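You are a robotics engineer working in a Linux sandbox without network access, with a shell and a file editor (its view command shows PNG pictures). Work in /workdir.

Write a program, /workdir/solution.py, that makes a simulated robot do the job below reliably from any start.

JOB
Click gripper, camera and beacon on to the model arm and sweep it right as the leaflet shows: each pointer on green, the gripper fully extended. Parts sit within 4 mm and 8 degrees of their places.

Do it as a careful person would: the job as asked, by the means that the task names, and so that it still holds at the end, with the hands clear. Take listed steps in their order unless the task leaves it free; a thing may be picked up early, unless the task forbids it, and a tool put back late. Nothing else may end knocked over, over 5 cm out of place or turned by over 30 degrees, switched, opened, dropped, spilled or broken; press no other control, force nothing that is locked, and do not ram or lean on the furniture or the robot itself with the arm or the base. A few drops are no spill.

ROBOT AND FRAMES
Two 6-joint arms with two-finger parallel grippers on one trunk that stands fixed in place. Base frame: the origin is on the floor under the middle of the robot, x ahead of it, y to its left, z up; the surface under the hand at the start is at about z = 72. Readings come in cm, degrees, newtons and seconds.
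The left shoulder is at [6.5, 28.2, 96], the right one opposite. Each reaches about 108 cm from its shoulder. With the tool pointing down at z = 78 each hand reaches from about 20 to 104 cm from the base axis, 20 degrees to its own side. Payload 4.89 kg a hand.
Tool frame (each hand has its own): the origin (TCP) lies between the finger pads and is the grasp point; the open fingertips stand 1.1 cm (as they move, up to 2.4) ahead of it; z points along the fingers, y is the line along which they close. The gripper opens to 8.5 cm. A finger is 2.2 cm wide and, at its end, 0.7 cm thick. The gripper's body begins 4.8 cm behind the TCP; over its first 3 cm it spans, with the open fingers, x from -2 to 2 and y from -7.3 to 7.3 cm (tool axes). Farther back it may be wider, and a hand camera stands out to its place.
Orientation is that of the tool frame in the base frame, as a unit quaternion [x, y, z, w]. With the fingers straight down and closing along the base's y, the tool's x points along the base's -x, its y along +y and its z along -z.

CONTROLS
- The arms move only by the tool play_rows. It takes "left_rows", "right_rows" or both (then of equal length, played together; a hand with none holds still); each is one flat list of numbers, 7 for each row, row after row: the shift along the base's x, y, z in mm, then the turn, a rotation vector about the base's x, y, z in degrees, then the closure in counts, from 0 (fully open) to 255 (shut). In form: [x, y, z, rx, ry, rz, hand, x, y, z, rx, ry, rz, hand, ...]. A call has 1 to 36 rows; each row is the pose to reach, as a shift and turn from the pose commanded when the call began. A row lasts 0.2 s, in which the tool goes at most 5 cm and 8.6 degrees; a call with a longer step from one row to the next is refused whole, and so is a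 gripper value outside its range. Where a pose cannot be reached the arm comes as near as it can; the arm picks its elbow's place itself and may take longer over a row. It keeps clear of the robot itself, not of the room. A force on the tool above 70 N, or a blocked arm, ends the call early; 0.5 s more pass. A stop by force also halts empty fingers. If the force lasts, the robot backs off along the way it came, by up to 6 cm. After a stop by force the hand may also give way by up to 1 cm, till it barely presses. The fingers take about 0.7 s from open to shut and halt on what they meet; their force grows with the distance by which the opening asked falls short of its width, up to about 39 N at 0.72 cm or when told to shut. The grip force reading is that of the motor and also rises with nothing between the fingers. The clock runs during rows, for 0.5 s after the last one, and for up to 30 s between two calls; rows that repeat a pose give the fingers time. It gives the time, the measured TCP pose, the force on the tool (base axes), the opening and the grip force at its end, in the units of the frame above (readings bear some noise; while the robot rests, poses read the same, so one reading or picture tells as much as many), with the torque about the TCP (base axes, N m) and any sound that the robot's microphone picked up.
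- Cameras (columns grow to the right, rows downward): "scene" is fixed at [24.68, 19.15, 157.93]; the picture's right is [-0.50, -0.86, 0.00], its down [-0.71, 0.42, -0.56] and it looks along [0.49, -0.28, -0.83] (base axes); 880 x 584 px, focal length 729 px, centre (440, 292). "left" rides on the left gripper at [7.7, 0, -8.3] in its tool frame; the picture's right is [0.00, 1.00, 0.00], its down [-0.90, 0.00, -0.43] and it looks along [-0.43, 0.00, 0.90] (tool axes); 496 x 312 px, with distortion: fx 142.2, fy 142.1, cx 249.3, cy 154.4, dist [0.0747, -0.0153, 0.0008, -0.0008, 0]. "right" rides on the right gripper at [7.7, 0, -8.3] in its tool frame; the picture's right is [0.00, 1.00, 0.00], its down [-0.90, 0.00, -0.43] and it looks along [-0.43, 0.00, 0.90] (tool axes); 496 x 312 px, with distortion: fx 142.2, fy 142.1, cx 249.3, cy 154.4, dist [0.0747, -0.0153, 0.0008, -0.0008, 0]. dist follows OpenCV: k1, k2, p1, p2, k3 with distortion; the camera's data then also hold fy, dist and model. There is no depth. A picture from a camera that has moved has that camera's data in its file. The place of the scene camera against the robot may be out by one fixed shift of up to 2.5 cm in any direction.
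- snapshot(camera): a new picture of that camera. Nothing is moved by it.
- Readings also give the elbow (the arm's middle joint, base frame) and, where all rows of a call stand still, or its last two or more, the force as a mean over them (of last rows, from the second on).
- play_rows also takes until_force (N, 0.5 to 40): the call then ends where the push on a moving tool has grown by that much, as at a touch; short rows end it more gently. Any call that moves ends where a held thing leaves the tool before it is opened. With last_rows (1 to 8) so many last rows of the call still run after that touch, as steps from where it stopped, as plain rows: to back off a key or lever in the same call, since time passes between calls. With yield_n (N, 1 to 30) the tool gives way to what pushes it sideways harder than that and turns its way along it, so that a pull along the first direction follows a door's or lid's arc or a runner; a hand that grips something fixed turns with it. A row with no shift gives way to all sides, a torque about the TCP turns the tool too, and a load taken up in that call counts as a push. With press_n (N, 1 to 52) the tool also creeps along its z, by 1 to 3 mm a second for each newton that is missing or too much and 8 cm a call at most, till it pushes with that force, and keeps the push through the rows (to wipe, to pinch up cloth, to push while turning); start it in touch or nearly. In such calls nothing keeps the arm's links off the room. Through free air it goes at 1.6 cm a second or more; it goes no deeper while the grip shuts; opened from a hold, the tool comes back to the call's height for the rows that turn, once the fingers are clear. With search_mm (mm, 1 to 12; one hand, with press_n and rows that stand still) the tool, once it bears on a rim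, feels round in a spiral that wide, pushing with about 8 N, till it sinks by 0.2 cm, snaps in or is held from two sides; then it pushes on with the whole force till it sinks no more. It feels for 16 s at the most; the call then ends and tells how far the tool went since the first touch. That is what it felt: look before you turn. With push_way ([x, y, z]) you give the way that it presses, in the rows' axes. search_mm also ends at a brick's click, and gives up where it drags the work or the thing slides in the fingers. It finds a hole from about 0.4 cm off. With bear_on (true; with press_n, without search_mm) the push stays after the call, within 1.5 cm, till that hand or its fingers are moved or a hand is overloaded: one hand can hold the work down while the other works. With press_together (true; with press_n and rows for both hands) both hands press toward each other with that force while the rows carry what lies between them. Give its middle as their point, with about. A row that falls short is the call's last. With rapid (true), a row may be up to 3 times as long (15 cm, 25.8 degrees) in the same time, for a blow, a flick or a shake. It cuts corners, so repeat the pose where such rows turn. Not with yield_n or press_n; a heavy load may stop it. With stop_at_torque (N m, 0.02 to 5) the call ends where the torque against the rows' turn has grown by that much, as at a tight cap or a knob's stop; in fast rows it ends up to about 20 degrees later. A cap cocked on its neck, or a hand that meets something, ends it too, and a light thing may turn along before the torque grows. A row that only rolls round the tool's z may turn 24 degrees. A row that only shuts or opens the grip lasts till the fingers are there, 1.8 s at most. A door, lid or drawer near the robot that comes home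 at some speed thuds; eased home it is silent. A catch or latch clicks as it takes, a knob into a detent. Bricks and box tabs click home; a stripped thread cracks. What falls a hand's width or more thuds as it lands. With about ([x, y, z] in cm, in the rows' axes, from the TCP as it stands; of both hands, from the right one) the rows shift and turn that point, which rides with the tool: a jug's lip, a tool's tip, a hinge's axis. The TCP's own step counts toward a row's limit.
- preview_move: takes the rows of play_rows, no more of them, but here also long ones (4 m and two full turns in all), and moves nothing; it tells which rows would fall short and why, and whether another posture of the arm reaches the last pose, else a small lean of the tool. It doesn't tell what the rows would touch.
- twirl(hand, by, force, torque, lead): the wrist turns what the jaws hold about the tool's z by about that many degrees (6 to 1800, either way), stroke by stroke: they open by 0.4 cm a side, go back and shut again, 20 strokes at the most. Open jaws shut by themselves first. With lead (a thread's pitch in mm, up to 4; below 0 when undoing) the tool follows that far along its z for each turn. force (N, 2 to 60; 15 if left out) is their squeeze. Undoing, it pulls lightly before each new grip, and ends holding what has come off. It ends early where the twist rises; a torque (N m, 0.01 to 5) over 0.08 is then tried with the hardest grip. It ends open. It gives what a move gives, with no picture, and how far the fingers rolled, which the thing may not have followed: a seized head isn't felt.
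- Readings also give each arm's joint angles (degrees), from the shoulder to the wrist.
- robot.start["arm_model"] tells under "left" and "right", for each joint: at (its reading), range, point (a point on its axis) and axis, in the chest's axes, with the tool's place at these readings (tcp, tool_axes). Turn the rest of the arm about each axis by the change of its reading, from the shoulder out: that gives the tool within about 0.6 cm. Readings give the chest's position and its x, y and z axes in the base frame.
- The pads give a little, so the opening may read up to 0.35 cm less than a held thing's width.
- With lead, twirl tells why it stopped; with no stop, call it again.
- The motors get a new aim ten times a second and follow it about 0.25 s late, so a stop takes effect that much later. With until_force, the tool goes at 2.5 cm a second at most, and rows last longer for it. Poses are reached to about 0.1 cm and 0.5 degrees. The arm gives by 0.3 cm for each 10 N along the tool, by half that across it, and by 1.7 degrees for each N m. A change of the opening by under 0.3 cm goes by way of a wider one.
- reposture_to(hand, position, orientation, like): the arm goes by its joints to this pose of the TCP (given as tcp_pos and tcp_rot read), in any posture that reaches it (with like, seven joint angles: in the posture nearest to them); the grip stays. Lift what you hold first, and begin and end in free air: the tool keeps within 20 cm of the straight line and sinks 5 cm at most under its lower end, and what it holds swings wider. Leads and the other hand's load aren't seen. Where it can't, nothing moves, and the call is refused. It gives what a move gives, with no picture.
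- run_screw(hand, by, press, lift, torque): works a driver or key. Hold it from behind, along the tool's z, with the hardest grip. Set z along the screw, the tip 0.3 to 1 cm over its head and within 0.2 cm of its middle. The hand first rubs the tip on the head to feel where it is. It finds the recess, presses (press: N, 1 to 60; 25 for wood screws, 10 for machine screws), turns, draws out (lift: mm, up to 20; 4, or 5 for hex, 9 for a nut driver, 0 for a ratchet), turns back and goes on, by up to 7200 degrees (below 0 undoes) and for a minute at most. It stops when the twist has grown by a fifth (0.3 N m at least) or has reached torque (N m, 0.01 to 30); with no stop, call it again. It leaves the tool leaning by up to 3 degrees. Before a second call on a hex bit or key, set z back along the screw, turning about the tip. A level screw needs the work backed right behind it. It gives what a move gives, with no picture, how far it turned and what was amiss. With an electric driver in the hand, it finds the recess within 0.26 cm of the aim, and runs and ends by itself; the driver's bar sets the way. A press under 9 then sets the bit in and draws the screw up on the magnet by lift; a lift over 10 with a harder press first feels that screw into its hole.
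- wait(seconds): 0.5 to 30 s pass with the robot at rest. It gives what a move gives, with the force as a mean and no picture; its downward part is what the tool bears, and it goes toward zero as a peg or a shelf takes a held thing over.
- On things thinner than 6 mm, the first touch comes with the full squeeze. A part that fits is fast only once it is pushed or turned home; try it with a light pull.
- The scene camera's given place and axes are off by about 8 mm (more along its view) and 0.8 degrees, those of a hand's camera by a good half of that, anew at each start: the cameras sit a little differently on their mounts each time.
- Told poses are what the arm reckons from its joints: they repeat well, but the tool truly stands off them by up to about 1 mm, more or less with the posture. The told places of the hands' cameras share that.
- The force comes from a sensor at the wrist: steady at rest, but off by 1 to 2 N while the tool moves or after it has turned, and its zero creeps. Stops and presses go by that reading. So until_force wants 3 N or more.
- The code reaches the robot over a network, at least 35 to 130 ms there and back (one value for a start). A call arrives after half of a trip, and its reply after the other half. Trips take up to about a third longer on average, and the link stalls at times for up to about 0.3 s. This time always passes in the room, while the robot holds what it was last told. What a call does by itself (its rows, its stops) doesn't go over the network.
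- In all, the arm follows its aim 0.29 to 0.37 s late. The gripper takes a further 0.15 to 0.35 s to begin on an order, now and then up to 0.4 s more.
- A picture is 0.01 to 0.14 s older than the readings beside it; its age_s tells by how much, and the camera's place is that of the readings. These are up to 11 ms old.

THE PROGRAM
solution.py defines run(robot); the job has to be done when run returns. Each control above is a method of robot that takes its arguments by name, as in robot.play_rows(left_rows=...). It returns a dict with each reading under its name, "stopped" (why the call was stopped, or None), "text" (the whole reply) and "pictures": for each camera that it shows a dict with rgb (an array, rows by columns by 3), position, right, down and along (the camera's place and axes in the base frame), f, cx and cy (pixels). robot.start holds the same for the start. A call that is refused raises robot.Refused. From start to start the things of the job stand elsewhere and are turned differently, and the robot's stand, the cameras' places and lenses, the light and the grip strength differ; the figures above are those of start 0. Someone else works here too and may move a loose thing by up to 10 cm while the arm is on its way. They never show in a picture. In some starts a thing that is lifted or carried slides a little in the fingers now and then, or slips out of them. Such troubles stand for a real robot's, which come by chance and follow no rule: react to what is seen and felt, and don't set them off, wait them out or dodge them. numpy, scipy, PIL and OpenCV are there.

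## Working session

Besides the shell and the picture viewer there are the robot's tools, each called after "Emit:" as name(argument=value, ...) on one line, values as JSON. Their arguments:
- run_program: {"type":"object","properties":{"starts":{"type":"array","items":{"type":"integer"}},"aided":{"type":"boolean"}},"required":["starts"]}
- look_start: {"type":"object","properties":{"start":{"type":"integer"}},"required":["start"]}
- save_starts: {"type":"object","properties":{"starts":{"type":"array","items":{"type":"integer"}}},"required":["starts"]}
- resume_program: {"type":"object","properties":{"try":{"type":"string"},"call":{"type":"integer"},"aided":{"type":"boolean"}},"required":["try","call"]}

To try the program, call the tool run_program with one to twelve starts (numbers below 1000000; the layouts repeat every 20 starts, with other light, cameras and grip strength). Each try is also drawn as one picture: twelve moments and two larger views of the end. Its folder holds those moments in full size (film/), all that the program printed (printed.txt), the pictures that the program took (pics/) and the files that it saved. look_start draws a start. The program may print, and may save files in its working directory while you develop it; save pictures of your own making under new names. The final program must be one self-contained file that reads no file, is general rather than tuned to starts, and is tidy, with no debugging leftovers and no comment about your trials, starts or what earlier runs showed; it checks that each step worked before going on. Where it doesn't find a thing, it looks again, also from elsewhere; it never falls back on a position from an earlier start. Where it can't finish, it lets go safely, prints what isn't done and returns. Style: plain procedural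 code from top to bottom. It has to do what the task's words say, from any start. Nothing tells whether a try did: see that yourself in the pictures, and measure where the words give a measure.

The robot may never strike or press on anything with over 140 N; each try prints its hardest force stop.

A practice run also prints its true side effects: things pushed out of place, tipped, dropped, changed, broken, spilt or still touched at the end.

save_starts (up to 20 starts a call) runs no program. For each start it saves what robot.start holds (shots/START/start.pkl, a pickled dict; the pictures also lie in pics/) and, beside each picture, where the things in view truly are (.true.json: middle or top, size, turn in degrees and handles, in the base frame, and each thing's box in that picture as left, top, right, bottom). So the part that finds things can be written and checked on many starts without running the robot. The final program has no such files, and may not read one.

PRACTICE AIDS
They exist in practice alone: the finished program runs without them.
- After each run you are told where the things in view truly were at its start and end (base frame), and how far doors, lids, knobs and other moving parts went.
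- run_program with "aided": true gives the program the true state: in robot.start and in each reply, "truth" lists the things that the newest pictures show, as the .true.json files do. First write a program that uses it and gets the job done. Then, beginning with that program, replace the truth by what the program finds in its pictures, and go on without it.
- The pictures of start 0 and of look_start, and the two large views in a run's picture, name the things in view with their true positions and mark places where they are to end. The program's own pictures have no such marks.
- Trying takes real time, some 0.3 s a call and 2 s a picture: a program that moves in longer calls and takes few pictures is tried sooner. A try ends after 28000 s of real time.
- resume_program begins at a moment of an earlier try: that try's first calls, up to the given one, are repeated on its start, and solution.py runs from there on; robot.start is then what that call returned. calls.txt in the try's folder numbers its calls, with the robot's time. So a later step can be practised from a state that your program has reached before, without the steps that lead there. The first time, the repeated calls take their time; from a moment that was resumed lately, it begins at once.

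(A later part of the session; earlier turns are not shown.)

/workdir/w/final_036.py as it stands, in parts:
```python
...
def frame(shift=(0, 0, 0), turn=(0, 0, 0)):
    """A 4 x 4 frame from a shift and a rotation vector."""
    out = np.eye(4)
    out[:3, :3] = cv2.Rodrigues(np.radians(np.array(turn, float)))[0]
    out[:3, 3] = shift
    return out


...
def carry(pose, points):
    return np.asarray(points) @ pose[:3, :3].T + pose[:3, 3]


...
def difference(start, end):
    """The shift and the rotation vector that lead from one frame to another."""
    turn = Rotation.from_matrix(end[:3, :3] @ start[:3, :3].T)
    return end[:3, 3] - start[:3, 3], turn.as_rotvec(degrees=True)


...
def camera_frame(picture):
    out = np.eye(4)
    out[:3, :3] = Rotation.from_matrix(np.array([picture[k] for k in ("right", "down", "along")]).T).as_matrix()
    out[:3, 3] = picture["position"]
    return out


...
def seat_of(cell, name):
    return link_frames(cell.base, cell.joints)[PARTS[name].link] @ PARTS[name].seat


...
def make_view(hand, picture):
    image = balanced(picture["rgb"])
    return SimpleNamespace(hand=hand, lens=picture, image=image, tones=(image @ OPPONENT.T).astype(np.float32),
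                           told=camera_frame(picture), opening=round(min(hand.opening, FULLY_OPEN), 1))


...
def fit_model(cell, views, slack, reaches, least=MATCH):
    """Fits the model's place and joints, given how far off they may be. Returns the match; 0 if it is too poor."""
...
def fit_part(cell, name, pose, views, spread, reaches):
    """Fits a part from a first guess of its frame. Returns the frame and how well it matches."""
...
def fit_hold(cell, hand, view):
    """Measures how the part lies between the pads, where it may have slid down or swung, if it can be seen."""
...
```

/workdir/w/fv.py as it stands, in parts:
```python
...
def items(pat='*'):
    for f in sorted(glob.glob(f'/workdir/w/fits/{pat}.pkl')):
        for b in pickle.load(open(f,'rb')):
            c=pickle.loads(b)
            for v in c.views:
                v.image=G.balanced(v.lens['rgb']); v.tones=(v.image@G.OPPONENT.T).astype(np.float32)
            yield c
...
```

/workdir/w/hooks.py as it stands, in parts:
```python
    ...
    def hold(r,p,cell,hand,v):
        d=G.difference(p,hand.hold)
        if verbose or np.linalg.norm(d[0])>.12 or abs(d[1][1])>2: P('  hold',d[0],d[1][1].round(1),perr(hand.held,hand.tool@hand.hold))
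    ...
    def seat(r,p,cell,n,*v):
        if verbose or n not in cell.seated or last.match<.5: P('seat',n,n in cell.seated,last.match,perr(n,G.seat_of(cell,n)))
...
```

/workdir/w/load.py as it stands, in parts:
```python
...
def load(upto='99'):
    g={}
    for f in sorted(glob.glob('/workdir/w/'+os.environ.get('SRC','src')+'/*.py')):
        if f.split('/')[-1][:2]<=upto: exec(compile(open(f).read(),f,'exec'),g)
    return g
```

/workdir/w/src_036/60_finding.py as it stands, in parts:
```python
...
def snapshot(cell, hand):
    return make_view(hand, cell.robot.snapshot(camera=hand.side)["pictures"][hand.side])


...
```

View /workdir/w/a.png

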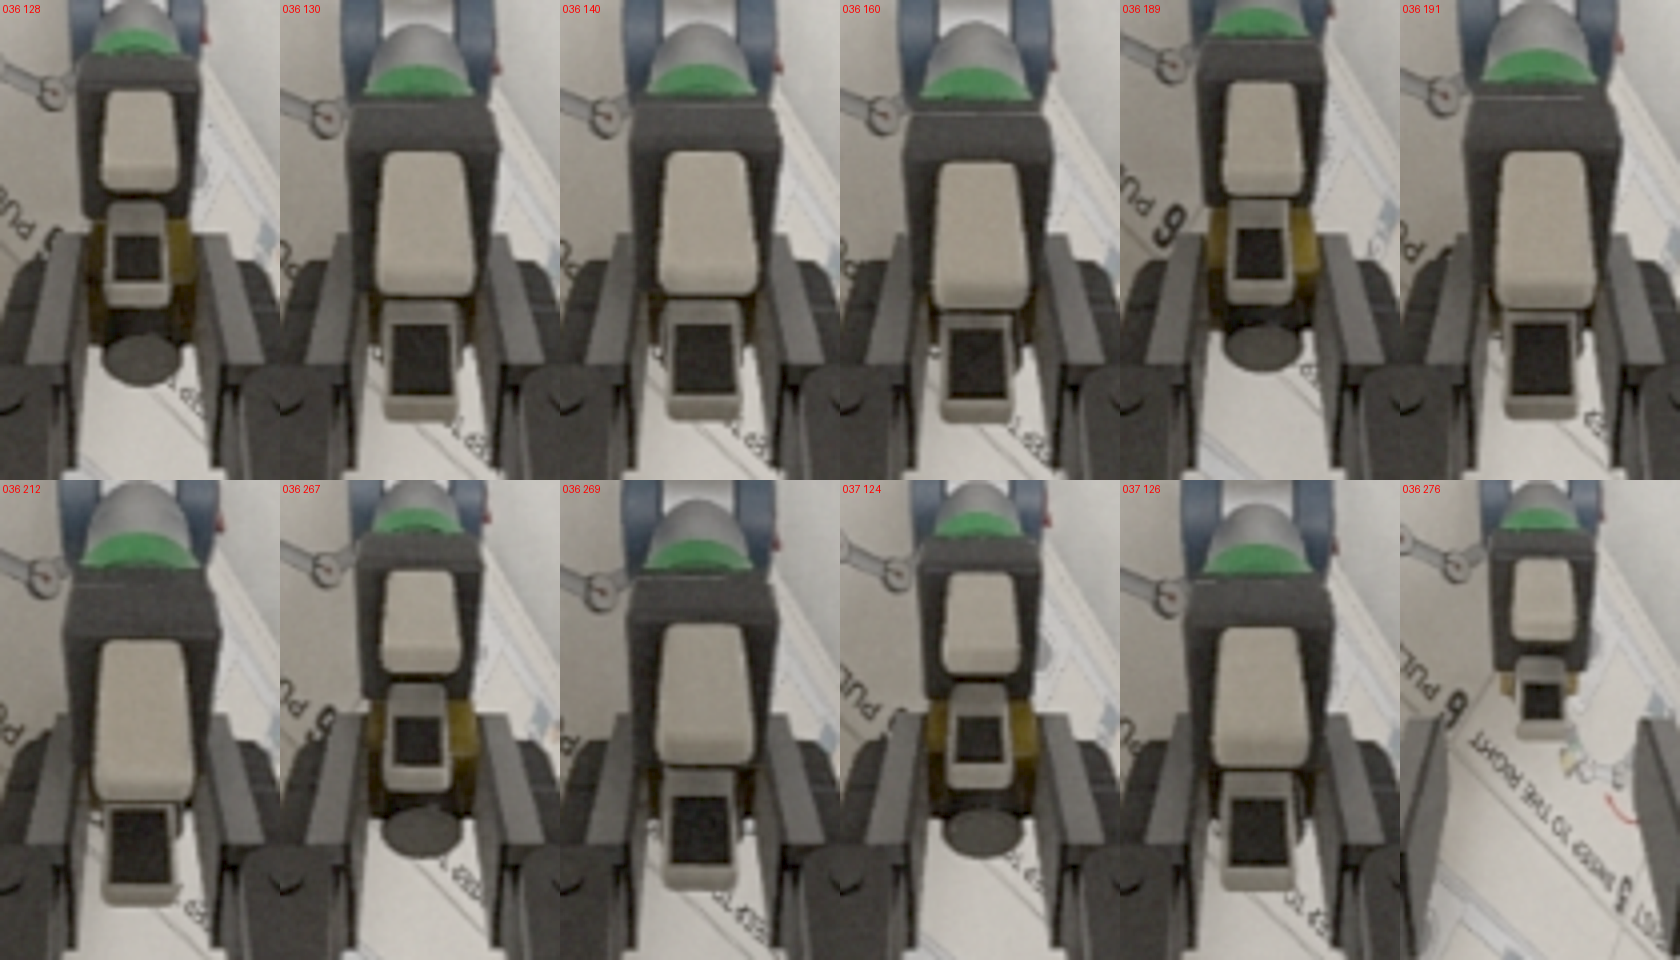

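```bash
cd /workdir/w; ls ../runs/037_start239; sed -n 262,357p ../solution.py; sed -n 432,524p ../solution.py;  sed -n 810,824p ../solution.py; sed -n 1136,1190p ../solution.py
```

```text
calls.txt
cell_111.pkl
cell_144.pkl
cell_162.pkl
cell_181.pkl
cell_200.pkl
cell_222.pkl
cell_240.pkl
cell_33.pkl
cell_82.pkl
film
film.png
log.pkl
pics
printed.txt
rest.pkl
solution.py
CELL = 0.4
MAP = np.stack(np.meshgrid(np.arange(30, 112, CELL), np.arange(-62, 62, CELL), 0.0, indexing="ij"), -1)[:, :, 0]


def camera_frame(picture):
    out = np.eye(4)
    out[:3, :3] = Rotation.from_matrix(np.array([picture[k] for k in ("right", "down", "along")]).T).as_matrix()
    out[:3, 3] = picture["position"]
    return out


def balanced(rgb):
    """The picture divided by the colour of the white table."""
    image = rgb.astype(np.float32)
    pixels = image[:image.shape[0] * 2 // 3:4, ::4].reshape(-1, 3)
    light = pixels.mean(1)
    pale = pixels[light > np.percentile(light, 50)]
    tint = np.ptp(pale, axis=1) / pale.mean(1)
    return image / np.median(pale[tint <= np.percentile(tint, 50)], axis=0)


def pixels_of(view, points):
    """Where points given in the camera's frame lie in its picture."""
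    k1, k2, p1, p2, k3 = view.lens["dist"]
    depth = np.maximum(points[..., 2], 1e-3)
    x, y = points[..., 0] / depth, points[..., 1] / depth
    r = x * x + y * y
    grow = np.where(r < 4, 1 + r * (k1 + r * (k2 + r * k3)), 2)
    u = x * grow + 2 * p1 * x * y + p2 * (r + 2 * x * x)
    v = y * grow + 2 * p2 * x * y + p1 * (r + 2 * y * y)
    return np.stack([view.lens["cx"] + view.lens["f"] * u, view.lens["cy"] + view.lens["fy"] * v], -1)


def read(image, pixels):
    """The image's values at a 2-D array of pixels; NaN outside it."""
    place = np.clip(pixels - 0.5, -9, 9999).astype(np.float32)
    return cv2.remap(image, place, None, cv2.INTER_LINEAR, borderValue=(np.nan,) * 4)


def outline(body, step):
    """Even samples of a solid's outline: the corners they lie between, and how far along."""
    flat = body.points[:, :2] / body.points[:, 2:]
    first = cv2.convexHull(flat.astype(np.float32), returnPoints=False)[:, 0]
    second = np.roll(first, -1)
    ends = np.r_[0, np.cumsum(norm(flat[second] - flat[first], axis=1))]
    count = int(np.clip(ends[-1] / step, 6, 90))
    along = np.interp((np.arange(count) + 0.5) * ends[-1] / count, ends, np.arange(len(ends)))
    side = along.astype(int)
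    return first[side], second[side], along - side


def find_edges(view, solids, wanted, reach):
    """Looks across the visible outlines of the first so many solids for the edges in the picture."""
    pixel = 1 / view.lens["f"]
    found = [(k, *outline(s, 2 * pixel)) for k, s in enumerate(solids[:wanted]) if s.points[:, 2].min() > 2]
    if not found:
        return None
    owner = np.concatenate([np.full(len(a), k) for k, a, _, _ in found])
    first = np.vstack([solids[k].points[a] for k, a, _, _ in found])
    second = np.vstack([solids[k].points[b] for k, _, b, _ in found])
    share = np.concatenate([t for _, _, _, t in found])[:, None]
    points = (first / first[:, 2:] * (1 - share) + second / second[:, 2:] * share)
    points /= (1 - share) / first[:, 2:] + share / second[:, 2:]
    rays = points / points[:, 2:]
    outward = unit(np.cross(second / second[:, 2:] - first / first[:, 2:], Z))
    hits, square = first_hit(solids, np.vstack([rays + outward * pixel * d for d in (-1.5, -0.4, 0.4, 1.5)]))
    hits, square = hits.reshape(4, -1), square.reshape(4, -1)
    shade = np.array([COLOURS.get(s.colour, (np.nan,) * 3) for s in solids] + [COLOURS["table"]]) @ OPPONENT.T
    step = shade[hits[2]] - shade[hits[1]]
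    keep = (hits[1] == owner) & (norm(step, axis=1) > 0.24) & (square[0] > 0.3) & (square[1] > 0.15)
    keep &= (norm(shade[hits[0]] - shade[hits[1]], axis=1) < 0.15) & (norm(shade[hits[3]] - shade[hits[2]], axis=1) < 0.15)
    if not keep.any():
        return None
    points, rays, outward, step, owner = points[keep], rays[keep], outward[keep], step[keep], owner[keep]
    full_light = shade[hits[1:3, keep], 0].mean(0)
    pixels = pixels_of(view, rays)
    tangent = unit(pixels_of(view, rays + np.cross(Z, outward) * pixel) - pixels)
    normal = tangent[:, ::-1] * [1, -1]
    offsets = np.arange(-reach - 1.5, reach + 1.6, 0.5)
    across = pixels[:, None] + normal[:, None] * offsets[:, None]
    tones = sum(read(view.tones, across + tangent[:, None] * d) for d in (-0.7, 0.7)) / 2
    profile = np.einsum("ijk,ik->ij", tones, step / (step ** 2).sum(1)[:, None])
    rise = (profile[:, 4:] + profile[:, 3:-1] - profile[:, 1:-3] - profile[:, :-4]) / 2
    seen = np.isfinite(rise).all(1)
    rise, offsets = np.nan_to_num(rise), offsets[2:-2]
    best = np.argmax(rise[:, 1:-1] * np.exp(-0.5 * (offsets[1:-1] / (1.2 * reach)) ** 2), 1) + 1
    before, peak, after = (rise[np.arange(len(best)), best + d] for d in (-1, 0, 1))
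    offset = offsets[best] + np.clip(0.25 * (after - before) / np.maximum(2 * peak - before - after, 1e-4), -0.5, 0.5)
    light = np.clip(tones[np.arange(len(best)), best + 2, 0] / full_light, 0.3, 1)
    weight = np.clip((peak / light - 0.07) / 0.14, 0, 1) * (np.maximum(before, after) < peak * 1.05)
    return SimpleNamespace(points=points[seen], owner=owner[seen], normal=normal[seen], weight=weight[seen],
                           offset=offset[seen], pixels=(pixels + normal * offset[:, None])[seen])


# ---------------------------------------------------------------- the robot's reach and clearance

    return np.minimum(least_gap(points, balls[:, 3], solids), least_gap(bones, 6.8, solids))


def model_solids(cell, without=()):
    """The solids of each link with the parts that sit on it."""
    links = [list(solids) for solids in LINKS]
    for name in cell.seated:
        links[PARTS[name].link] += placed([(PARTS[name].seat, PARTS[name].solids)])
    return [[s for s in solids if not any(s is other for other in without)] for solids in links]


def seat_of(cell, name):
    return link_frames(cell.base, cell.joints)[PARTS[name].link] @ PARTS[name].seat


def loose_solids(cell, but=None):
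    return placed([(pose, PARTS[name].solids) for name, pose in cell.loose.items() if name != but])


def standing_model(cell, without=()):
    return [] if cell.base is None else placed(zip(link_frames(cell.base, cell.joints), model_solids(cell, without)))


def room(cell):
    """The table, the leaflet, and the space far to either side of the model, of which nothing is known."""
    out = [block("table", (15, 150), 240, (cell.table - 20, cell.table))] + cell.leaflet
    if cell.base is not None:
        out += placed([(frame(cell.base[:3, 3]), [block("table", (-30, 80), y, (0, 120)) for y in ((76, 150), (-150, -76))])])
    return out


def obstacles(cell, but=None):
    """Everything that stands in the way, but for one loose part."""
    return room(cell) + loose_solids(cell, but) + standing_model(cell)


# ---------------------------------------------------------------- moving

def take_readings(cell, reply):
    cell.reply = reply
    for side, hand in cell.hands.items():
        hand.tool = frame(reply[side + "_tcp_pos"], Rotation.from_quat(reply[side + "_tcp_rot"]).as_rotvec(degrees=True))
        hand.opening, hand.force = reply[side + "_opening"], np.array(reply[side + "_ft_force"])


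def listen(cell, hand):
    """A snap tells that a free part has latched, a pop that a latched one has come off: the held or the nearest one."""
    for sound in str(cell.reply.get("heard")).split(", "):
        names = [name for name in PARTS if sound == ("pop" if cell.latched[name] else "snap")]
        if names and cell.base is not None:
            tips = carry(hand.tool, Z * fingertip(hand.opening))
            gaps = {name: norm(carry(seat_of(cell, name), Z * PARTS[name].middle) - tips) for name in names}
            cell.latched[hand.held if hand.held in names else min(gaps, key=gaps.get)] = sound == "snap"


def follow(cell, hand, tools, **options):
    """Plays tool frames as rows and rests on the last one. False if the move was stopped."""
    tools = list(tools) + [tools[-1]]
    for first in range(0, len(tools), 26):
        stretch = tools[first:first + 26]
        rows = [float(value) for shift, turn in (difference(hand.aim, tool) for tool in stretch)
                for value in (*shift * 10, *turn, hand.closure)]
        take_readings(cell, cell.robot.play_rows(**{hand.side + "_rows": rows}, **options))
        listen(cell, hand)
        if cell.reply["stopped"]:
            hand.aim = hand.tool
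            return False
        hand.aim = stretch[-1]
    return True


def move(cell, hand, goal, step=1.0, **options):
    return follow(cell, hand, straight(hand.aim, goal, step), **options)


def set_opening(hand, opening):
    """The fingers go to this opening with the next move."""
    hand.closure = int(np.clip((8.53 - opening) / 0.0336, 0, 255))


def work_fingers(cell, hand, opening):
    set_opening(hand, opening)
    follow(cell, hand, [hand.aim] * 3)


def arrived(hand):
    """Whether the tool stands where it was sent; if it does not, its aim is taken from where it stands."""
    shift, turn = difference(hand.tool, hand.aim)
    if norm(shift) < 0.25 and norm(turn) < 1.2:
        return True
    hand.aim = hand.tool
    return False



def uncovered(view, solids):
    """A picture that is 1 where none of the solids (in the camera's frame) is seen, and NaN where one is."""
    rows, columns = view.image.shape[:2]
    lens = view.lens
    pixels = np.stack(np.meshgrid(np.arange(1.0, columns, 2), np.arange(1.0, rows, 2)), -1)
    matrix = np.array([[lens["f"], 0, lens["cx"]], [0, lens["fy"], lens["cy"]], [0, 0, 1]])
    rays = cv2.undistortPoints(pixels.reshape(-1, 1, 2), matrix, np.array(lens["dist"]))[:, 0]
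    hits = first_hit(solids, np.c_[rays, np.ones(len(rays))])[0].reshape(pixels.shape[:2]) >= 0
    covered = cv2.resize(cv2.dilate(hits.astype(np.uint8), np.ones((5, 5))), (columns, rows))
    return np.where(covered, np.nan, 1).astype(np.float32)


def showing(view, colour):
            best, least = index, total
    return best


@lru_cache(maxsize=None)
def exact_grasps(name, pitches, floor):
    """The grasps in a part's frame that hold it squarely, by roll and kind, with their costs and widths."""
    part = PARTS[name]
    grasps, costs = [], []
    pitches = {sign * pitch for sign in (1, -1) for pitch in pitches}
    for pitch, depth, shift in product(sorted(pitches), (-0.2, 0.1, 0.4, 0.8), part.shifts):
        sine, cosine = np.sin(np.radians(pitch)), np.cos(np.radians(pitch))
        height = max(floor, part.floor) + depth * cosine + 1.1 * abs(sine) - shift * sine
        rolls = [pinch(roll, pitch, height, depth, shift, width) for roll, width in part.widths.items()]
        bite = covered(rolls[0], part.widths[0], part.band, part.face)
        if bite > 0.4 and (abs(pitch) > 20 or depth == 0.4):
            grasps.append(rolls)
            costs.append((pitch / 40) ** 2 + 0.3 * abs(shift) - 3 * bite)
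    return SimpleNamespace(frames=np.swapaxes(grasps, 0, 1), costs=np.tile(costs, (len(part.widths), 1)) - min(costs),
                           widths=part.widths, symmetry=part.symmetry, solids=part.solids)


def plan_carry(cell, name, grasps, source, targets):
    """A hand and a grasp that take a part from one frame and put it at one of several. None if there are none."""
    hands, sites, around = list(cell.hands.values()), [source, *targets], obstacles(cell, name)
    ways = [Z] + [way_out(target) for target in targets]
    rolls, widths = np.array(list(grasps.widths.items())).T

    @lru_cache(maxsize=None)
    def site_cost(which, site, roll, kind):
        arm, tool, solids = hands[which].arm, sites[site] @ grasps.frames[roll, kind], around + hands[which].neighbour
        opened = clearance(arm, backed(tool), hand_balls(widths[roll] + SPARE), solids + placed([(sites[site], grasps.solids)]))
        return tightness(opened, 0.25) + tightness(clearance(arm, raised(tool, ways[site]), hand_balls(widths[roll]), solids), 0.12)

    def extra(which, first, target, second, kind):
        cost = site_cost(which, 0, first, kind)
        return cost + site_cost(which, target + 1, second, kind) if np.isfinite(cost) else cost

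    strains = np.array([[strain(hand.arm, np.concatenate([backed(pose @ grasps.frames), raised(pose @ grasps.frames, way)], 2)).max(2)
                         for pose, way in zip(sites, ways)] for hand in hands])
    take = strains[:, 0] + grasps.costs + hand_costs(cell)[:, None, None]
    put = strains[:, 1:] + np.linspace(0, 1.5, len(targets))[:, None, None]
    misfit = np.where((rolls[:, None] - rolls) % grasps.symmetry, np.inf, 0)
    best = cheapest(cell, take[:, :, None, None] + put[:, None] + misfit[:, None, :, None], extra)
    if best is None:
        return None
    which, first, target, second, kind = best
    return SimpleNamespace(hand=hands[which], grasp=grasps.frames[first, kind], width=widths[first],
                           target=targets[target], turn=spin(Z, rolls[second] - rolls[first]))


def plan_seating(cell, name, source):
    return plan_carry(cell, name, exact_grasps(name, PITCHES, HIGH_FLOOR), source, [seat_of(cell, name)])
```

```bash
cd /workdir/w; cat > off239.py <<'E'
import sys,pickle,json,numpy as np,importlib.util
from PIL import Image
from types import SimpleNamespace
np.set_printoptions(precision=2,suppress=True,linewidth=200)
sp=importlib.util.spec_from_file_location('S',sys.argv[1]); S=importlib.util.module_from_spec(sp); sp.loader.exec_module(S)
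def pic(r,n):
    f=f'../runs/{r}_start239/pics/{n:03d}_right'; p=json.load(open(f+'.json')); p['rgb']=np.array(Image.open(f+'.png').convert('RGB')); return p
def go(r,grasp,seq):
    cell=SimpleNamespace(**pickle.load(open('../runs/037_start239/cell_82.pkl','rb'))); hand=cell.hands['right']
    def view(n,op):
        p=pic(r,n); hand.tool=S.camera_frame(p)@S.inv(hand.mount); hand.opening=op; return S.make_view(hand,p)
    v=view(grasp,3.8); at=S.carry(hand.tool,[0,0,0]); 
    poses=[S.fit_part(cell,'camera',S.frame((at[0],at[1],cell.table),S.Z*(np.degrees(np.arctan2(hand.tool[1,1],hand.tool[0,1]))+y)),[v],(.4,.4,.02,.1,.1,4),(7,5,3,2,1.5)) for y in (0,90)]
    pose,m=poses[0]; print(r,grasp,'part',pose[:3,3],[round(p[1],2) for p in poses])
    del cell.loose['camera']; hand.held='camera'; hold=S.inv(hand.tool)@pose; hold[1,3]=0; hand.hold=hold
    fit0=S.fit; fe0=S.find_edges; res=[]; cnt=[]
    def fit(*a): r=fit0(*a); res.append((round(r[1],2),cnt[-1])); return r
    def fe(*a): e=fe0(*a); cnt.append(0 if e is None else len(e.weight)); return e
    S.fit=fit; S.find_edges=fe
    for n in seq:
        v=view(n,2.2); res.clear(); S.fit_hold(cell,hand,v); rr=list(res); d=S.difference(hand.tool@hold,hand.tool@hand.hold); 
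        m=S.fit_model(cell,[v],.06,(3,2,1.5),.25); seat=S.seat_of(cell,'camera')
        print(n,'foot moved',d[0]@seat[:3,:3],'turn',d[1]@seat[:3,:3],'foot from seat',(S.inv(seat)@hand.tool@hold)[:3,3],'model',round(m,2),cell.joints,rr[::3])
    S.fit=fit0; S.find_edges=fe0
go('036',122,[128,130,140,150,160,163]); go('036',183,[189,191,202,212,223,225]); go('036',263,[267,269]); go('037',119,[124,126])
E
python off239.py final_036.py
```

```text
036 122 part [77.7  -4.77 72.06] [np.float64(0.78), np.float64(0.59)]
128 foot moved [0.   0.01 0.02] turn [-0.  0.  0.] foot from seat [-0.08 -0.02  3.14] model 0.82 [-44.6    0.08  -0.11  90.05   0.05] [(np.float64(0.31), 63), (np.float64(0.29), 60), (np.float64(0.06), 51), (np.float64(0.08), 45)]
130 foot moved [0.   0.01 0.02] turn [-0.  0.  0.] foot from seat [-0.05  0.06  1.17] model 0.81 [-44.59  -0.02  -0.15  90.19   0.03] [(np.float64(0.13), 14), (np.float64(0.0), 10), (np.float64(0.0), 10), (np.float64(0.0), 6)]
140 foot moved [0.   0.01 0.02] turn [-0.  0.  0.] foot from seat [-0.01  0.06  1.18] model 0.81 [-44.49   0.    -0.17  90.17   0.03] [(np.float64(0.12), 15), (np.float64(0.0), 11), (np.float64(0.0), 9), (np.float64(0.02), 6)]
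150 foot moved [0.   0.01 0.02] turn [-0.01  0.   -0.  ] foot from seat [-0.07  0.03  1.17] model 0.81 [-44.46   0.01  -0.25  89.9    0.04] [(np.float64(0.17), 18), (np.float64(0.05), 12), (np.float64(0.0), 9), (np.float64(0.06), 4)]
160 foot moved [0.   0.01 0.02] turn [-0.01  0.    0.  ] foot from seat [-0.11 -0.01  1.27] model 0.74 [-44.54   0.13  -0.37  89.22   0.06] [(np.float64(0.11), 16), (np.float64(0.0), 12), (np.float64(0.0), 11), (np.float64(0.03), 8)]
163 foot moved [-0.    0.01  0.02] turn [-0.01  0.   -0.  ] foot from seat [-0.06  0.04  1.19] model 0.78 [-44.54   0.13  -0.47  88.84   0.07] [(np.float64(0.12), 14), (np.float64(0.0), 10), (np.float64(0.0), 9), (np.float64(0.03), 5)]
036 183 part [65.91 -7.88 72.06] [np.float64(0.77), np.float64(0.51)]
189 foot moved [ 0.    0.01 -0.03] turn [ 0.04 -0.    0.  ] foot from seat [-0.04  0.1   3.06] model 0.7 [-44.59   0.13  -0.26  89.26   0.07] [(np.float64(0.41), 68), (np.float64(0.4), 68), (np.float64(0.23), 54), (np.float64(0.21), 47)]
191 foot moved [-0.    0.01 -0.03] turn [ 0.04 -0.   -0.  ] foot from seat [-0.06  0.09  1.24] model 0.77 [-44.57  -0.01  -0.46  88.72   0.08] [(np.float64(0.09), 12), (np.float64(0.01), 10), (np.float64(0.06), 7), (0.0, 0)]
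202 foot moved [-0.    0.02 -0.02] turn [ 0.03 -0.   -0.  ] foot from seat [-0.04  0.    1.22] model 0.71 [-44.52   0.04  -0.6   88.05   0.1 ] [(np.float64(0.16), 10), (np.float64(0.11), 8), (np.float64(0.0), 4), (0.0, 0)]
212 foot moved [ 0.    0.02 -0.02] turn [ 0.03 -0.    0.  ] foot from seat [-0.06  0.06  1.23] model 0.72 [-44.59   0.01  -0.77  87.43   0.12] [(np.float64(0.1), 10), (np.float64(0.04), 7), (np.float64(0.0), 5), (0.0, 0)]
223 foot moved [-0.    0.02 -0.02] turn [ 0.03  0.   -0.  ] foot from seat [-0.05  0.    1.25] model 0.62 [-44.64   0.04  -0.93  86.66   0.14] [(np.float64(0.13), 8), (np.float64(0.01), 4), (np.float64(0.0), 3), (np.float64(0.0), 1)]
225 foot moved [ 0.    0.02 -0.01] turn [0.04 0.   0.  ] foot from seat [-0.06  0.05  1.25] model 0.64 [-44.64   0.01  -1.03  86.27   0.15] [(np.float64(0.22), 7), (np.float64(0.05), 7), (0.0, 0), (0.0, 0)]
036 263 part [66.08 -7.84 72.06] [np.float64(0.72), np.float64(0.5)]
267 foot moved [ 0.   -0.   -0.01] turn [-0.03 -0.   -0.  ] foot from seat [-0.09 -0.08  3.  ] model 0.82 [-44.28   0.11  -0.07  90.14   0.05] [(np.float64(0.34), 64), (np.float64(0.36), 63), (np.float64(0.16), 52), (np.float64(0.14), 43)]
269 foot moved [ 0.   -0.   -0.01] turn [-0.03 -0.   -0.  ] foot from seat [-0.07 -0.03  1.29] model 0.81 [-44.27   0.07  -0.09  90.27   0.04] [(np.float64(0.13), 17), (np.float64(0.01), 13), (np.float64(0.0), 9), (np.float64(0.0), 8)]
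037 119 part [77.78 -4.71 72.06] [np.float64(0.66), np.float64(0.54)]
124 foot moved [ 0.    0.01 -0.05] turn [0.02 0.   0.  ] foot from seat [-0.05 -0.21  3.16] model 0.83 [-44.79   0.05  -0.11  90.03   0.05] [(np.float64(0.39), 57), (np.float64(0.41), 57), (np.float64(0.18), 50), (np.float64(0.17), 39)]
126 foot moved [ 0.    0.01 -0.05] turn [ 0.02 -0.    0.  ] foot from seat [-0.08 -0.11  1.32] model 0.83 [-44.76   0.02  -0.14  90.12   0.04] [(np.float64(0.2), 24), (np.float64(0.05), 20), (np.float64(0.0), 14), (np.float64(0.0), 10)]
```

```bash
cd /workdir; cat > solution.py <<'E'
import numpy as np
def run(robot):
    def show(r):
        print(r['right_tcp_pos'], r['right_tcp_rot'], r['right_ft_force'], r['right_moment'], r['right_opening'], r.get('heard'))
    def truth():
        seen={}
        for c in ('right','scene','left'):
            seen.update({t['name']:t for t in robot.snapshot(camera=c).get('truth') or []})
        for n in ('model camera','model gripper','wrist','turret'):
            print('  ',{k:v for k,v in seen.get(n,{}).items() if k in('name','centre','yaw','tilt','now','size','axes','pivot')})
    show(robot.start); truth()
    for k in range(8):
        show(robot.play_rows(right_rows=[0,0,-1.2,0,0,0,253]*3))
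    truth()
E
```

```text
(no output)
```

Emit:
resume_program(try="036_start239", call=103, aided=true)

```text
start 239: the program ran to its end; ended at 262 s after 14 calls; force stops 0; side effects: ra gripper is still touched; ra camera is still touched; picture: runs/038_start239/film.png
truly, at the start (base frame, cm): beacon middle [80.9, 14.3, 73.9], turned 143.0 degrees; model gripper middle [59.3, -16.8, 74.2], turned 69.0 degrees; model camera middle [77.8, -4.8, 73.9], turned 165.0 degrees; turret middle [77.5, -23.7, 81.0], turned to -45.0 degrees (shut -45.0, open 0.0); upper arm middle [82.8, -18.4, 82.5], turned to -90.0 degrees (shut -90.0, open 45.0); parts block middle [73.5, 2.3, 72.6], turned -90.0 degrees; slide middle [90.2, -11.0, 86.9], slid to -0.0 (shut 0.0, open 3.0); forearm middle [89.0, -12.2, 82.5], turned to -0.0 degrees (shut 0.0, open 110.0); wrist middle [90.8, -10.4, 84.7], turned to 90.0 degrees (shut -30.0, open 90.0)
truly, at the end (base frame, cm): beacon middle [80.9, 14.3, 73.9], turned 143.0 degrees; model gripper middle [90.1, -10.8, 89.5], turned 135.0 degrees; model camera middle [92.2, -8.6, 86.8], turned -44.0 degrees; slide middle [90.1, -10.8, 86.9], slid to -0.0 (shut 0.0, open 3.0); wrist middle [90.7, -10.3, 84.7], turned to 89.7 degrees (shut -30.0, open 90.0); forearm middle [88.9, -12.1, 82.5], turned to -0.0 degrees (shut 0.0, open 110.0); upper arm middle [82.8, -18.3, 82.5], turned to -90.0 degrees (shut -90.0, open 45.0); arm leaflet middle [102.2, -0.8, 85.3], turned -102.0 degrees; turret middle [77.5, -23.7, 81.0], turned to -44.5 degrees (shut -45.0, open 0.0); parts block middle [73.5, 2.3, 72.6], turned -90.0 degrees
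truly, parts that move: turret turns from -45 (shut) to 0 (open) degrees: -45 at the start, -45 to -44.5 on the way, -44.5 at the end; upper arm turns from -90 (shut) to 45 (open) degrees: -90 at the start, -90 to -90 on the way, -90 at the end; slide slides from 0 (shut) to 30 (open) mm: -0 at the start, -0 to -0 on the way, -0 at the end; forearm turns from 0 (shut) to 110 (open) degrees: -0 at the start, -0 to -0 on the way, -0 at the end; wrist turns from -30 (shut) to 90 (open) degrees: 90 at the start, 89.7 to 90 on the way, 89.7 at the end
[92.0, -8.86, 89.23] [-0.384, 0.92, 0.028, 0.066] [-1.1, -6.4, 0.2] [0.86, -0.17, 0.06] 2.21 None
   {'name': 'model camera', 'centre': [92.3, -8.6, 87.2], 'size': [2.2, 2.0, 3.8], 'yaw': -44.0, 'tilt': 0}
   {'name': 'model gripper', 'centre': [90.1, -10.9, 89.5], 'size': [2.2, 3.0, 4.4], 'yaw': 135.0, 'tilt': 0}
   {'name': 'wrist', 'centre': [90.7, -10.3, 84.7], 'pivot': [90.1, -10.9, 82.5], 'now': 89.9}
   {'name': 'turret', 'centre': [77.5, -23.7, 81.0], 'pivot': [77.5, -23.7, 78.0], 'now': -44.5}
[92.02, -8.88, 89.13] [-0.384, 0.92, 0.028, 0.066] [-0.7, -6.5, 0.0] [0.88, -0.12, 0.08] 2.21 None
[92.01, -8.89, 89.02] [-0.384, 0.92, 0.028, 0.066] [-1.0, -6.2, -0.3] [0.85, -0.16, 0.08] 2.21 None
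[92.0, -8.88, 88.9] [-0.384, 0.92, 0.028, 0.066] [-0.8, -6.9, 0.4] [0.9, -0.1, 0.08] 2.21 None
[91.99, -8.89, 88.87] [-0.384, 0.921, 0.027, 0.065] [-1.0, -7.2, 1.8] [0.91, -0.1, 0.07] 2.21 None
[91.98, -8.89, 88.84] [-0.385, 0.92, 0.027, 0.065] [-1.2, -6.9, 3.7] [0.87, -0.17, 0.09] 2.21 None
[91.97, -8.89, 88.83] [-0.385, 0.92, 0.027, 0.065] [-0.7, -6.4, 5.2] [0.77, -0.12, 0.09] 2.21 None
[91.96, -8.9, 88.81] [-0.385, 0.92, 0.027, 0.065] [-0.5, -6.2, 7.2] [0.72, -0.09, 0.1] 2.21 None
[91.96, -8.9, 88.8] [-0.385, 0.92, 0.025, 0.065] [-0.1, -6.2, 8.9] [0.7, -0.03, 0.11] 2.21 None
   {'name': 'model camera', 'centre': [92.2, -8.6, 86.8], 'size': [2.2, 2.0, 3.8], 'yaw': -44.0, 'tilt': 0}
   {'name': 'model gripper', 'centre': [90.1, -10.8, 89.5], 'size': [2.2, 3.0, 4.4], 'yaw': 135.0, 'tilt': 0}
   {'name': 'wrist', 'centre': [90.7, -10.3, 84.7], 'pivot': [90.1, -10.9, 82.5], 'now': 89.7}
   {'name': 'turret', 'centre': [77.5, -23.7, 81.0], 'pivot': [77.5, -23.7, 78.0], 'now': -44.5}
```

```bash
cd /workdir; cp solution.py w/probe239.py; cp w/final_036.py solution.py
```

```text
(no output)
```

```bash
cd /workdir; md5sum solution.py w/final_036.py; sed -n 1064,1140p w/final_036.py; sed -n 406,433p w/final_036.py; ls w/*.py; ls runs | tr '\n' ' ' | tail -c 1500
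```

```text
86dfe7cc9c196291d1e757fe5e180bde  solution.py
86dfe7cc9c196291d1e757fe5e180bde  w/final_036.py
def take_stock(cell):
    """Finds the model, the leaflet and, roughly, the loose parts."""
    park(cell, cell.hands["right"])
    cell.hand = cell.hands["left"]
    views = survey(cell)
    for name in reversed(PARTS):
        if name not in cell.seated and name not in cell.loose:
            for spot in find_spots(cell, name, views)[:1]:
                cell.loose[name] = frame(spot)
    use(cell, cell.hand)
    cell.leaflet = find_leaflet(cell, cell.overview) or cell.leaflet


# ---------------------------------------------------------------- choosing grasps

PITCHES = (0, 4, 8, 12, 16, 25, 35, 47, 60)
# The middle of the open table beside the model, in its base's frame.
BESIDE = (-6, 18, 0)


def supposing(cell, **changes):
    """The state of the work as it would be after some changes."""
    return SimpleNamespace(**{**vars(cell), **changes})


def pinch(roll, pitch, height, depth, shift, width):
    """The tool frame that pinches a body lying along z at a height, with the fingertips so deep past its axis."""
    return frame(Z * height, Z * roll) @ spin(Y, 180 + pitch) @ frame((shift, 0, depth - fingertip(width)))


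def covered(grasp, width, band, face=0.0):
    """How much of a band of the body lies between the pads, as a mean over a face of this width."""
    points = np.linspace(*band, 30)[:, None, None] * Z + np.linspace(*span(face), 15)[:, None] * np.cross(Z, grasp[:3, 1])
    points = carry(inv(grasp), points)
    return np.mean((abs(points[..., 0]) < 1.1) & (points[..., 2] < fingertip(width))) * (band[1] - band[0])


def backed(tools):
    """The frames on the way from each tool frame straight back to its standoff."""
    return tools[..., None, :, :] @ np.array([frame(-Z * back) for back in np.linspace(0, STANDOFF, 5)])


def raised(tools, way):
    return np.array([frame(way * height) for height in (0, 1, 2.2, 3.5)]) @ tools[..., None, :, :]


def way_out(pose):
    """The direction in which a part is taken off its seat or off the table."""
    return pose[:3, 2] if pose[2, 2] > 0.7 else Z


def tightness(gaps, least):
    return 3 * max(least + 0.4 - gaps.min(), 0) if gaps.min() > least else np.inf


def hand_costs(cell):
    costs = [0.8 * (hand is not cell.hand) + 0.4 * (not hand.calibrated) for hand in cell.hands.values()]
    return costs + cell.random.uniform(0, 1.5 * cell.failures, 2)


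def cheapest(cell, costs, extra):
    """The index of the least cost when an extra cost, which is slow to work out, is added; None if all are infinite.

    After failures the costs are shaken, so that another way is tried."""
    costs = costs + cell.random.uniform(0, 0.4 * cell.failures, costs.shape)
    best, least, patience = None, np.inf, 150
    for index in zip(*np.unravel_index(np.argsort(costs, axis=None), costs.shape)):
        patience -= best is not None
        if costs[index] >= least or patience < 0:
            break
        total = costs[index] + extra(*index)
        if total < least:
            best, least = index, total
    return best


@lru_cache(maxsize=None)
def strain(arm, tools):
    """How awkward tool frames are for the arm; infinite where it cannot hold them."""
    _, _, bend, pitch, swing, roll = np.moveaxis(np.degrees(posture(arm, tools)), -1, 0)
    loads = np.maximum([(34 - bend) / 19, (bend - 135) / 20, (abs(swing) - 35) / 30, (abs(roll) - 135) / 33,
                        (pitch - 45) / 40, (-pitch - 20) / 35], 0)
    return np.where((loads <= 1).all(0), (loads ** 2).sum(0), np.inf)


def least_gap(points, radii, solids):
    """The least distance, up to 4 cm, from each set of balls to the solids."""
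    flat, radii = points.reshape(-1, 3), np.broadcast_to(radii, points.shape[:-1]).ravel()
    gaps, squares, limit = np.full(len(flat), 4.0), dot(flat, flat), radii + 4
    low, high = flat.min(0), flat.max(0)
    for body in solids:
        if norm(body.centre - np.clip(body.centre, low, high)) < body.radius + limit.max():
            near = np.flatnonzero(squares - 2 * flat @ body.centre + body.centre @ body.centre < (body.radius + limit) ** 2)
            outside = (body.planes[:, :3] @ flat[near].T + body.planes[:, 3:]).max(0)
            gaps[near] = np.minimum(gaps[near], outside - radii[near])
    return gaps.reshape(points.shape[:-1]).min(-1)


def clearance(arm, tools, balls, solids):
    """The least distance from the solids to the arm and the balls that ride on the tool, for each tool frame."""
    tools = np.asarray(tools)
    points = balls[:, :3] @ tools[..., :3, :3].swapaxes(-1, -2) + tools[..., None, :3, 3]
    bones = skeleton(arm, posture(arm, tools))[1]
    return np.minimum(least_gap(points, balls[:, 3], solids), least_gap(bones, 6.8, solids))

w/b1.py
w/b2.py
w/build.py
w/calib.py
w/calib2.py
w/calib3.py
w/camgr.py
w/clutter.py
w/cmp239.py
w/collect.py
w/colm.py
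w/dbg1.py
w/dbg2.py
w/dbg3.py
w/dbg4.py
w/dev.py
w/devrun.py
w/dials.py
w/dry.py
w/dry2.py
w/dry3.py
w/e1.py
w/e2.py
w/e3.py
w/ed.py
w/f1.py
w/f48.py
w/fe.py
w/final_020.py
w/final_028.py
w/final_036.py
w/fj.py
w/fs.py
w/fv.py
w/geo.py
w/grab.py
w/h1.py
w/harness.py
w/holds.py
w/hooks.py
w/kin.py
w/load.py
w/m1.py
w/m2.py
w/m3.py
w/m4.py
w/mont.py
w/off.py
w/off239.py
w/ov.py
w/part.py
w/plan_test.py
w/pops.py
w/probe239.py
w/r2.py
w/r3.py
w/r4.py
w/replay.py
w/rest.py
w/rp.py
w/rt.py
w/s1.py
w/s2.py
w/seatmap.py
w/sharp.py
w/sheet.py
w/show.py
w/slips.py
w/snd.py
w/t.py
w/tr.py
w/wedge.py
w/wedge2.py
7 019_start10 019_start13 019_start14 019_start16 019_start18 019_start5 019_start8 019_start9 020_start104 020_start137 021_start1 021_start12 021_start15 021_start3 021_start6 021_start7 022_start20 022_start22 022_start23 022_start24 022_start26 022_start34 022_start37 022_start39 023_start20 023_start21 023_start25 023_start26 023_start27 023_start28 023_start29 023_start30 024_start31 024_start32 024_start33 024_start35 024_start36 024_start38 025_start40 025_start41 025_start45 025_start47 025_start51 025_start58 026_start42 026_start43 026_start44 026_start46 026_start48 026_start49 026_start52 026_start53 026_start55 026_start57 027_start44 027_start50 027_start54 027_start56 027_start59 027_start61 028_start200 028_start201 028_start202 028_start203 028_start204 028_start205 028_start206 028_start207 028_start208 028_start209 029_start205 030_start205 031_start0 031_start10 031_start5 031_start6 032_start0 032_start10 032_start5 032_start6 033_start205 033_start210 033_start211 033_start212 033_start213 033_start214 033_start215 033_start216 033_start217 033_start218 034_start213 034_start214 034_start216 034_start220 034_start221 034_start222 034_start223 034_start224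 034_start226 034_start227 034_start228 034_start229 035_start13 035_start15 035_start18 035_start2 035_start7 035_start9 036_start230 036_start231 036_start232 036_start233 036_start234 036_start235 036_start236 036_start237 036_start238 036_start239 036_start240 036_start241 037_start239 038_start239 
```

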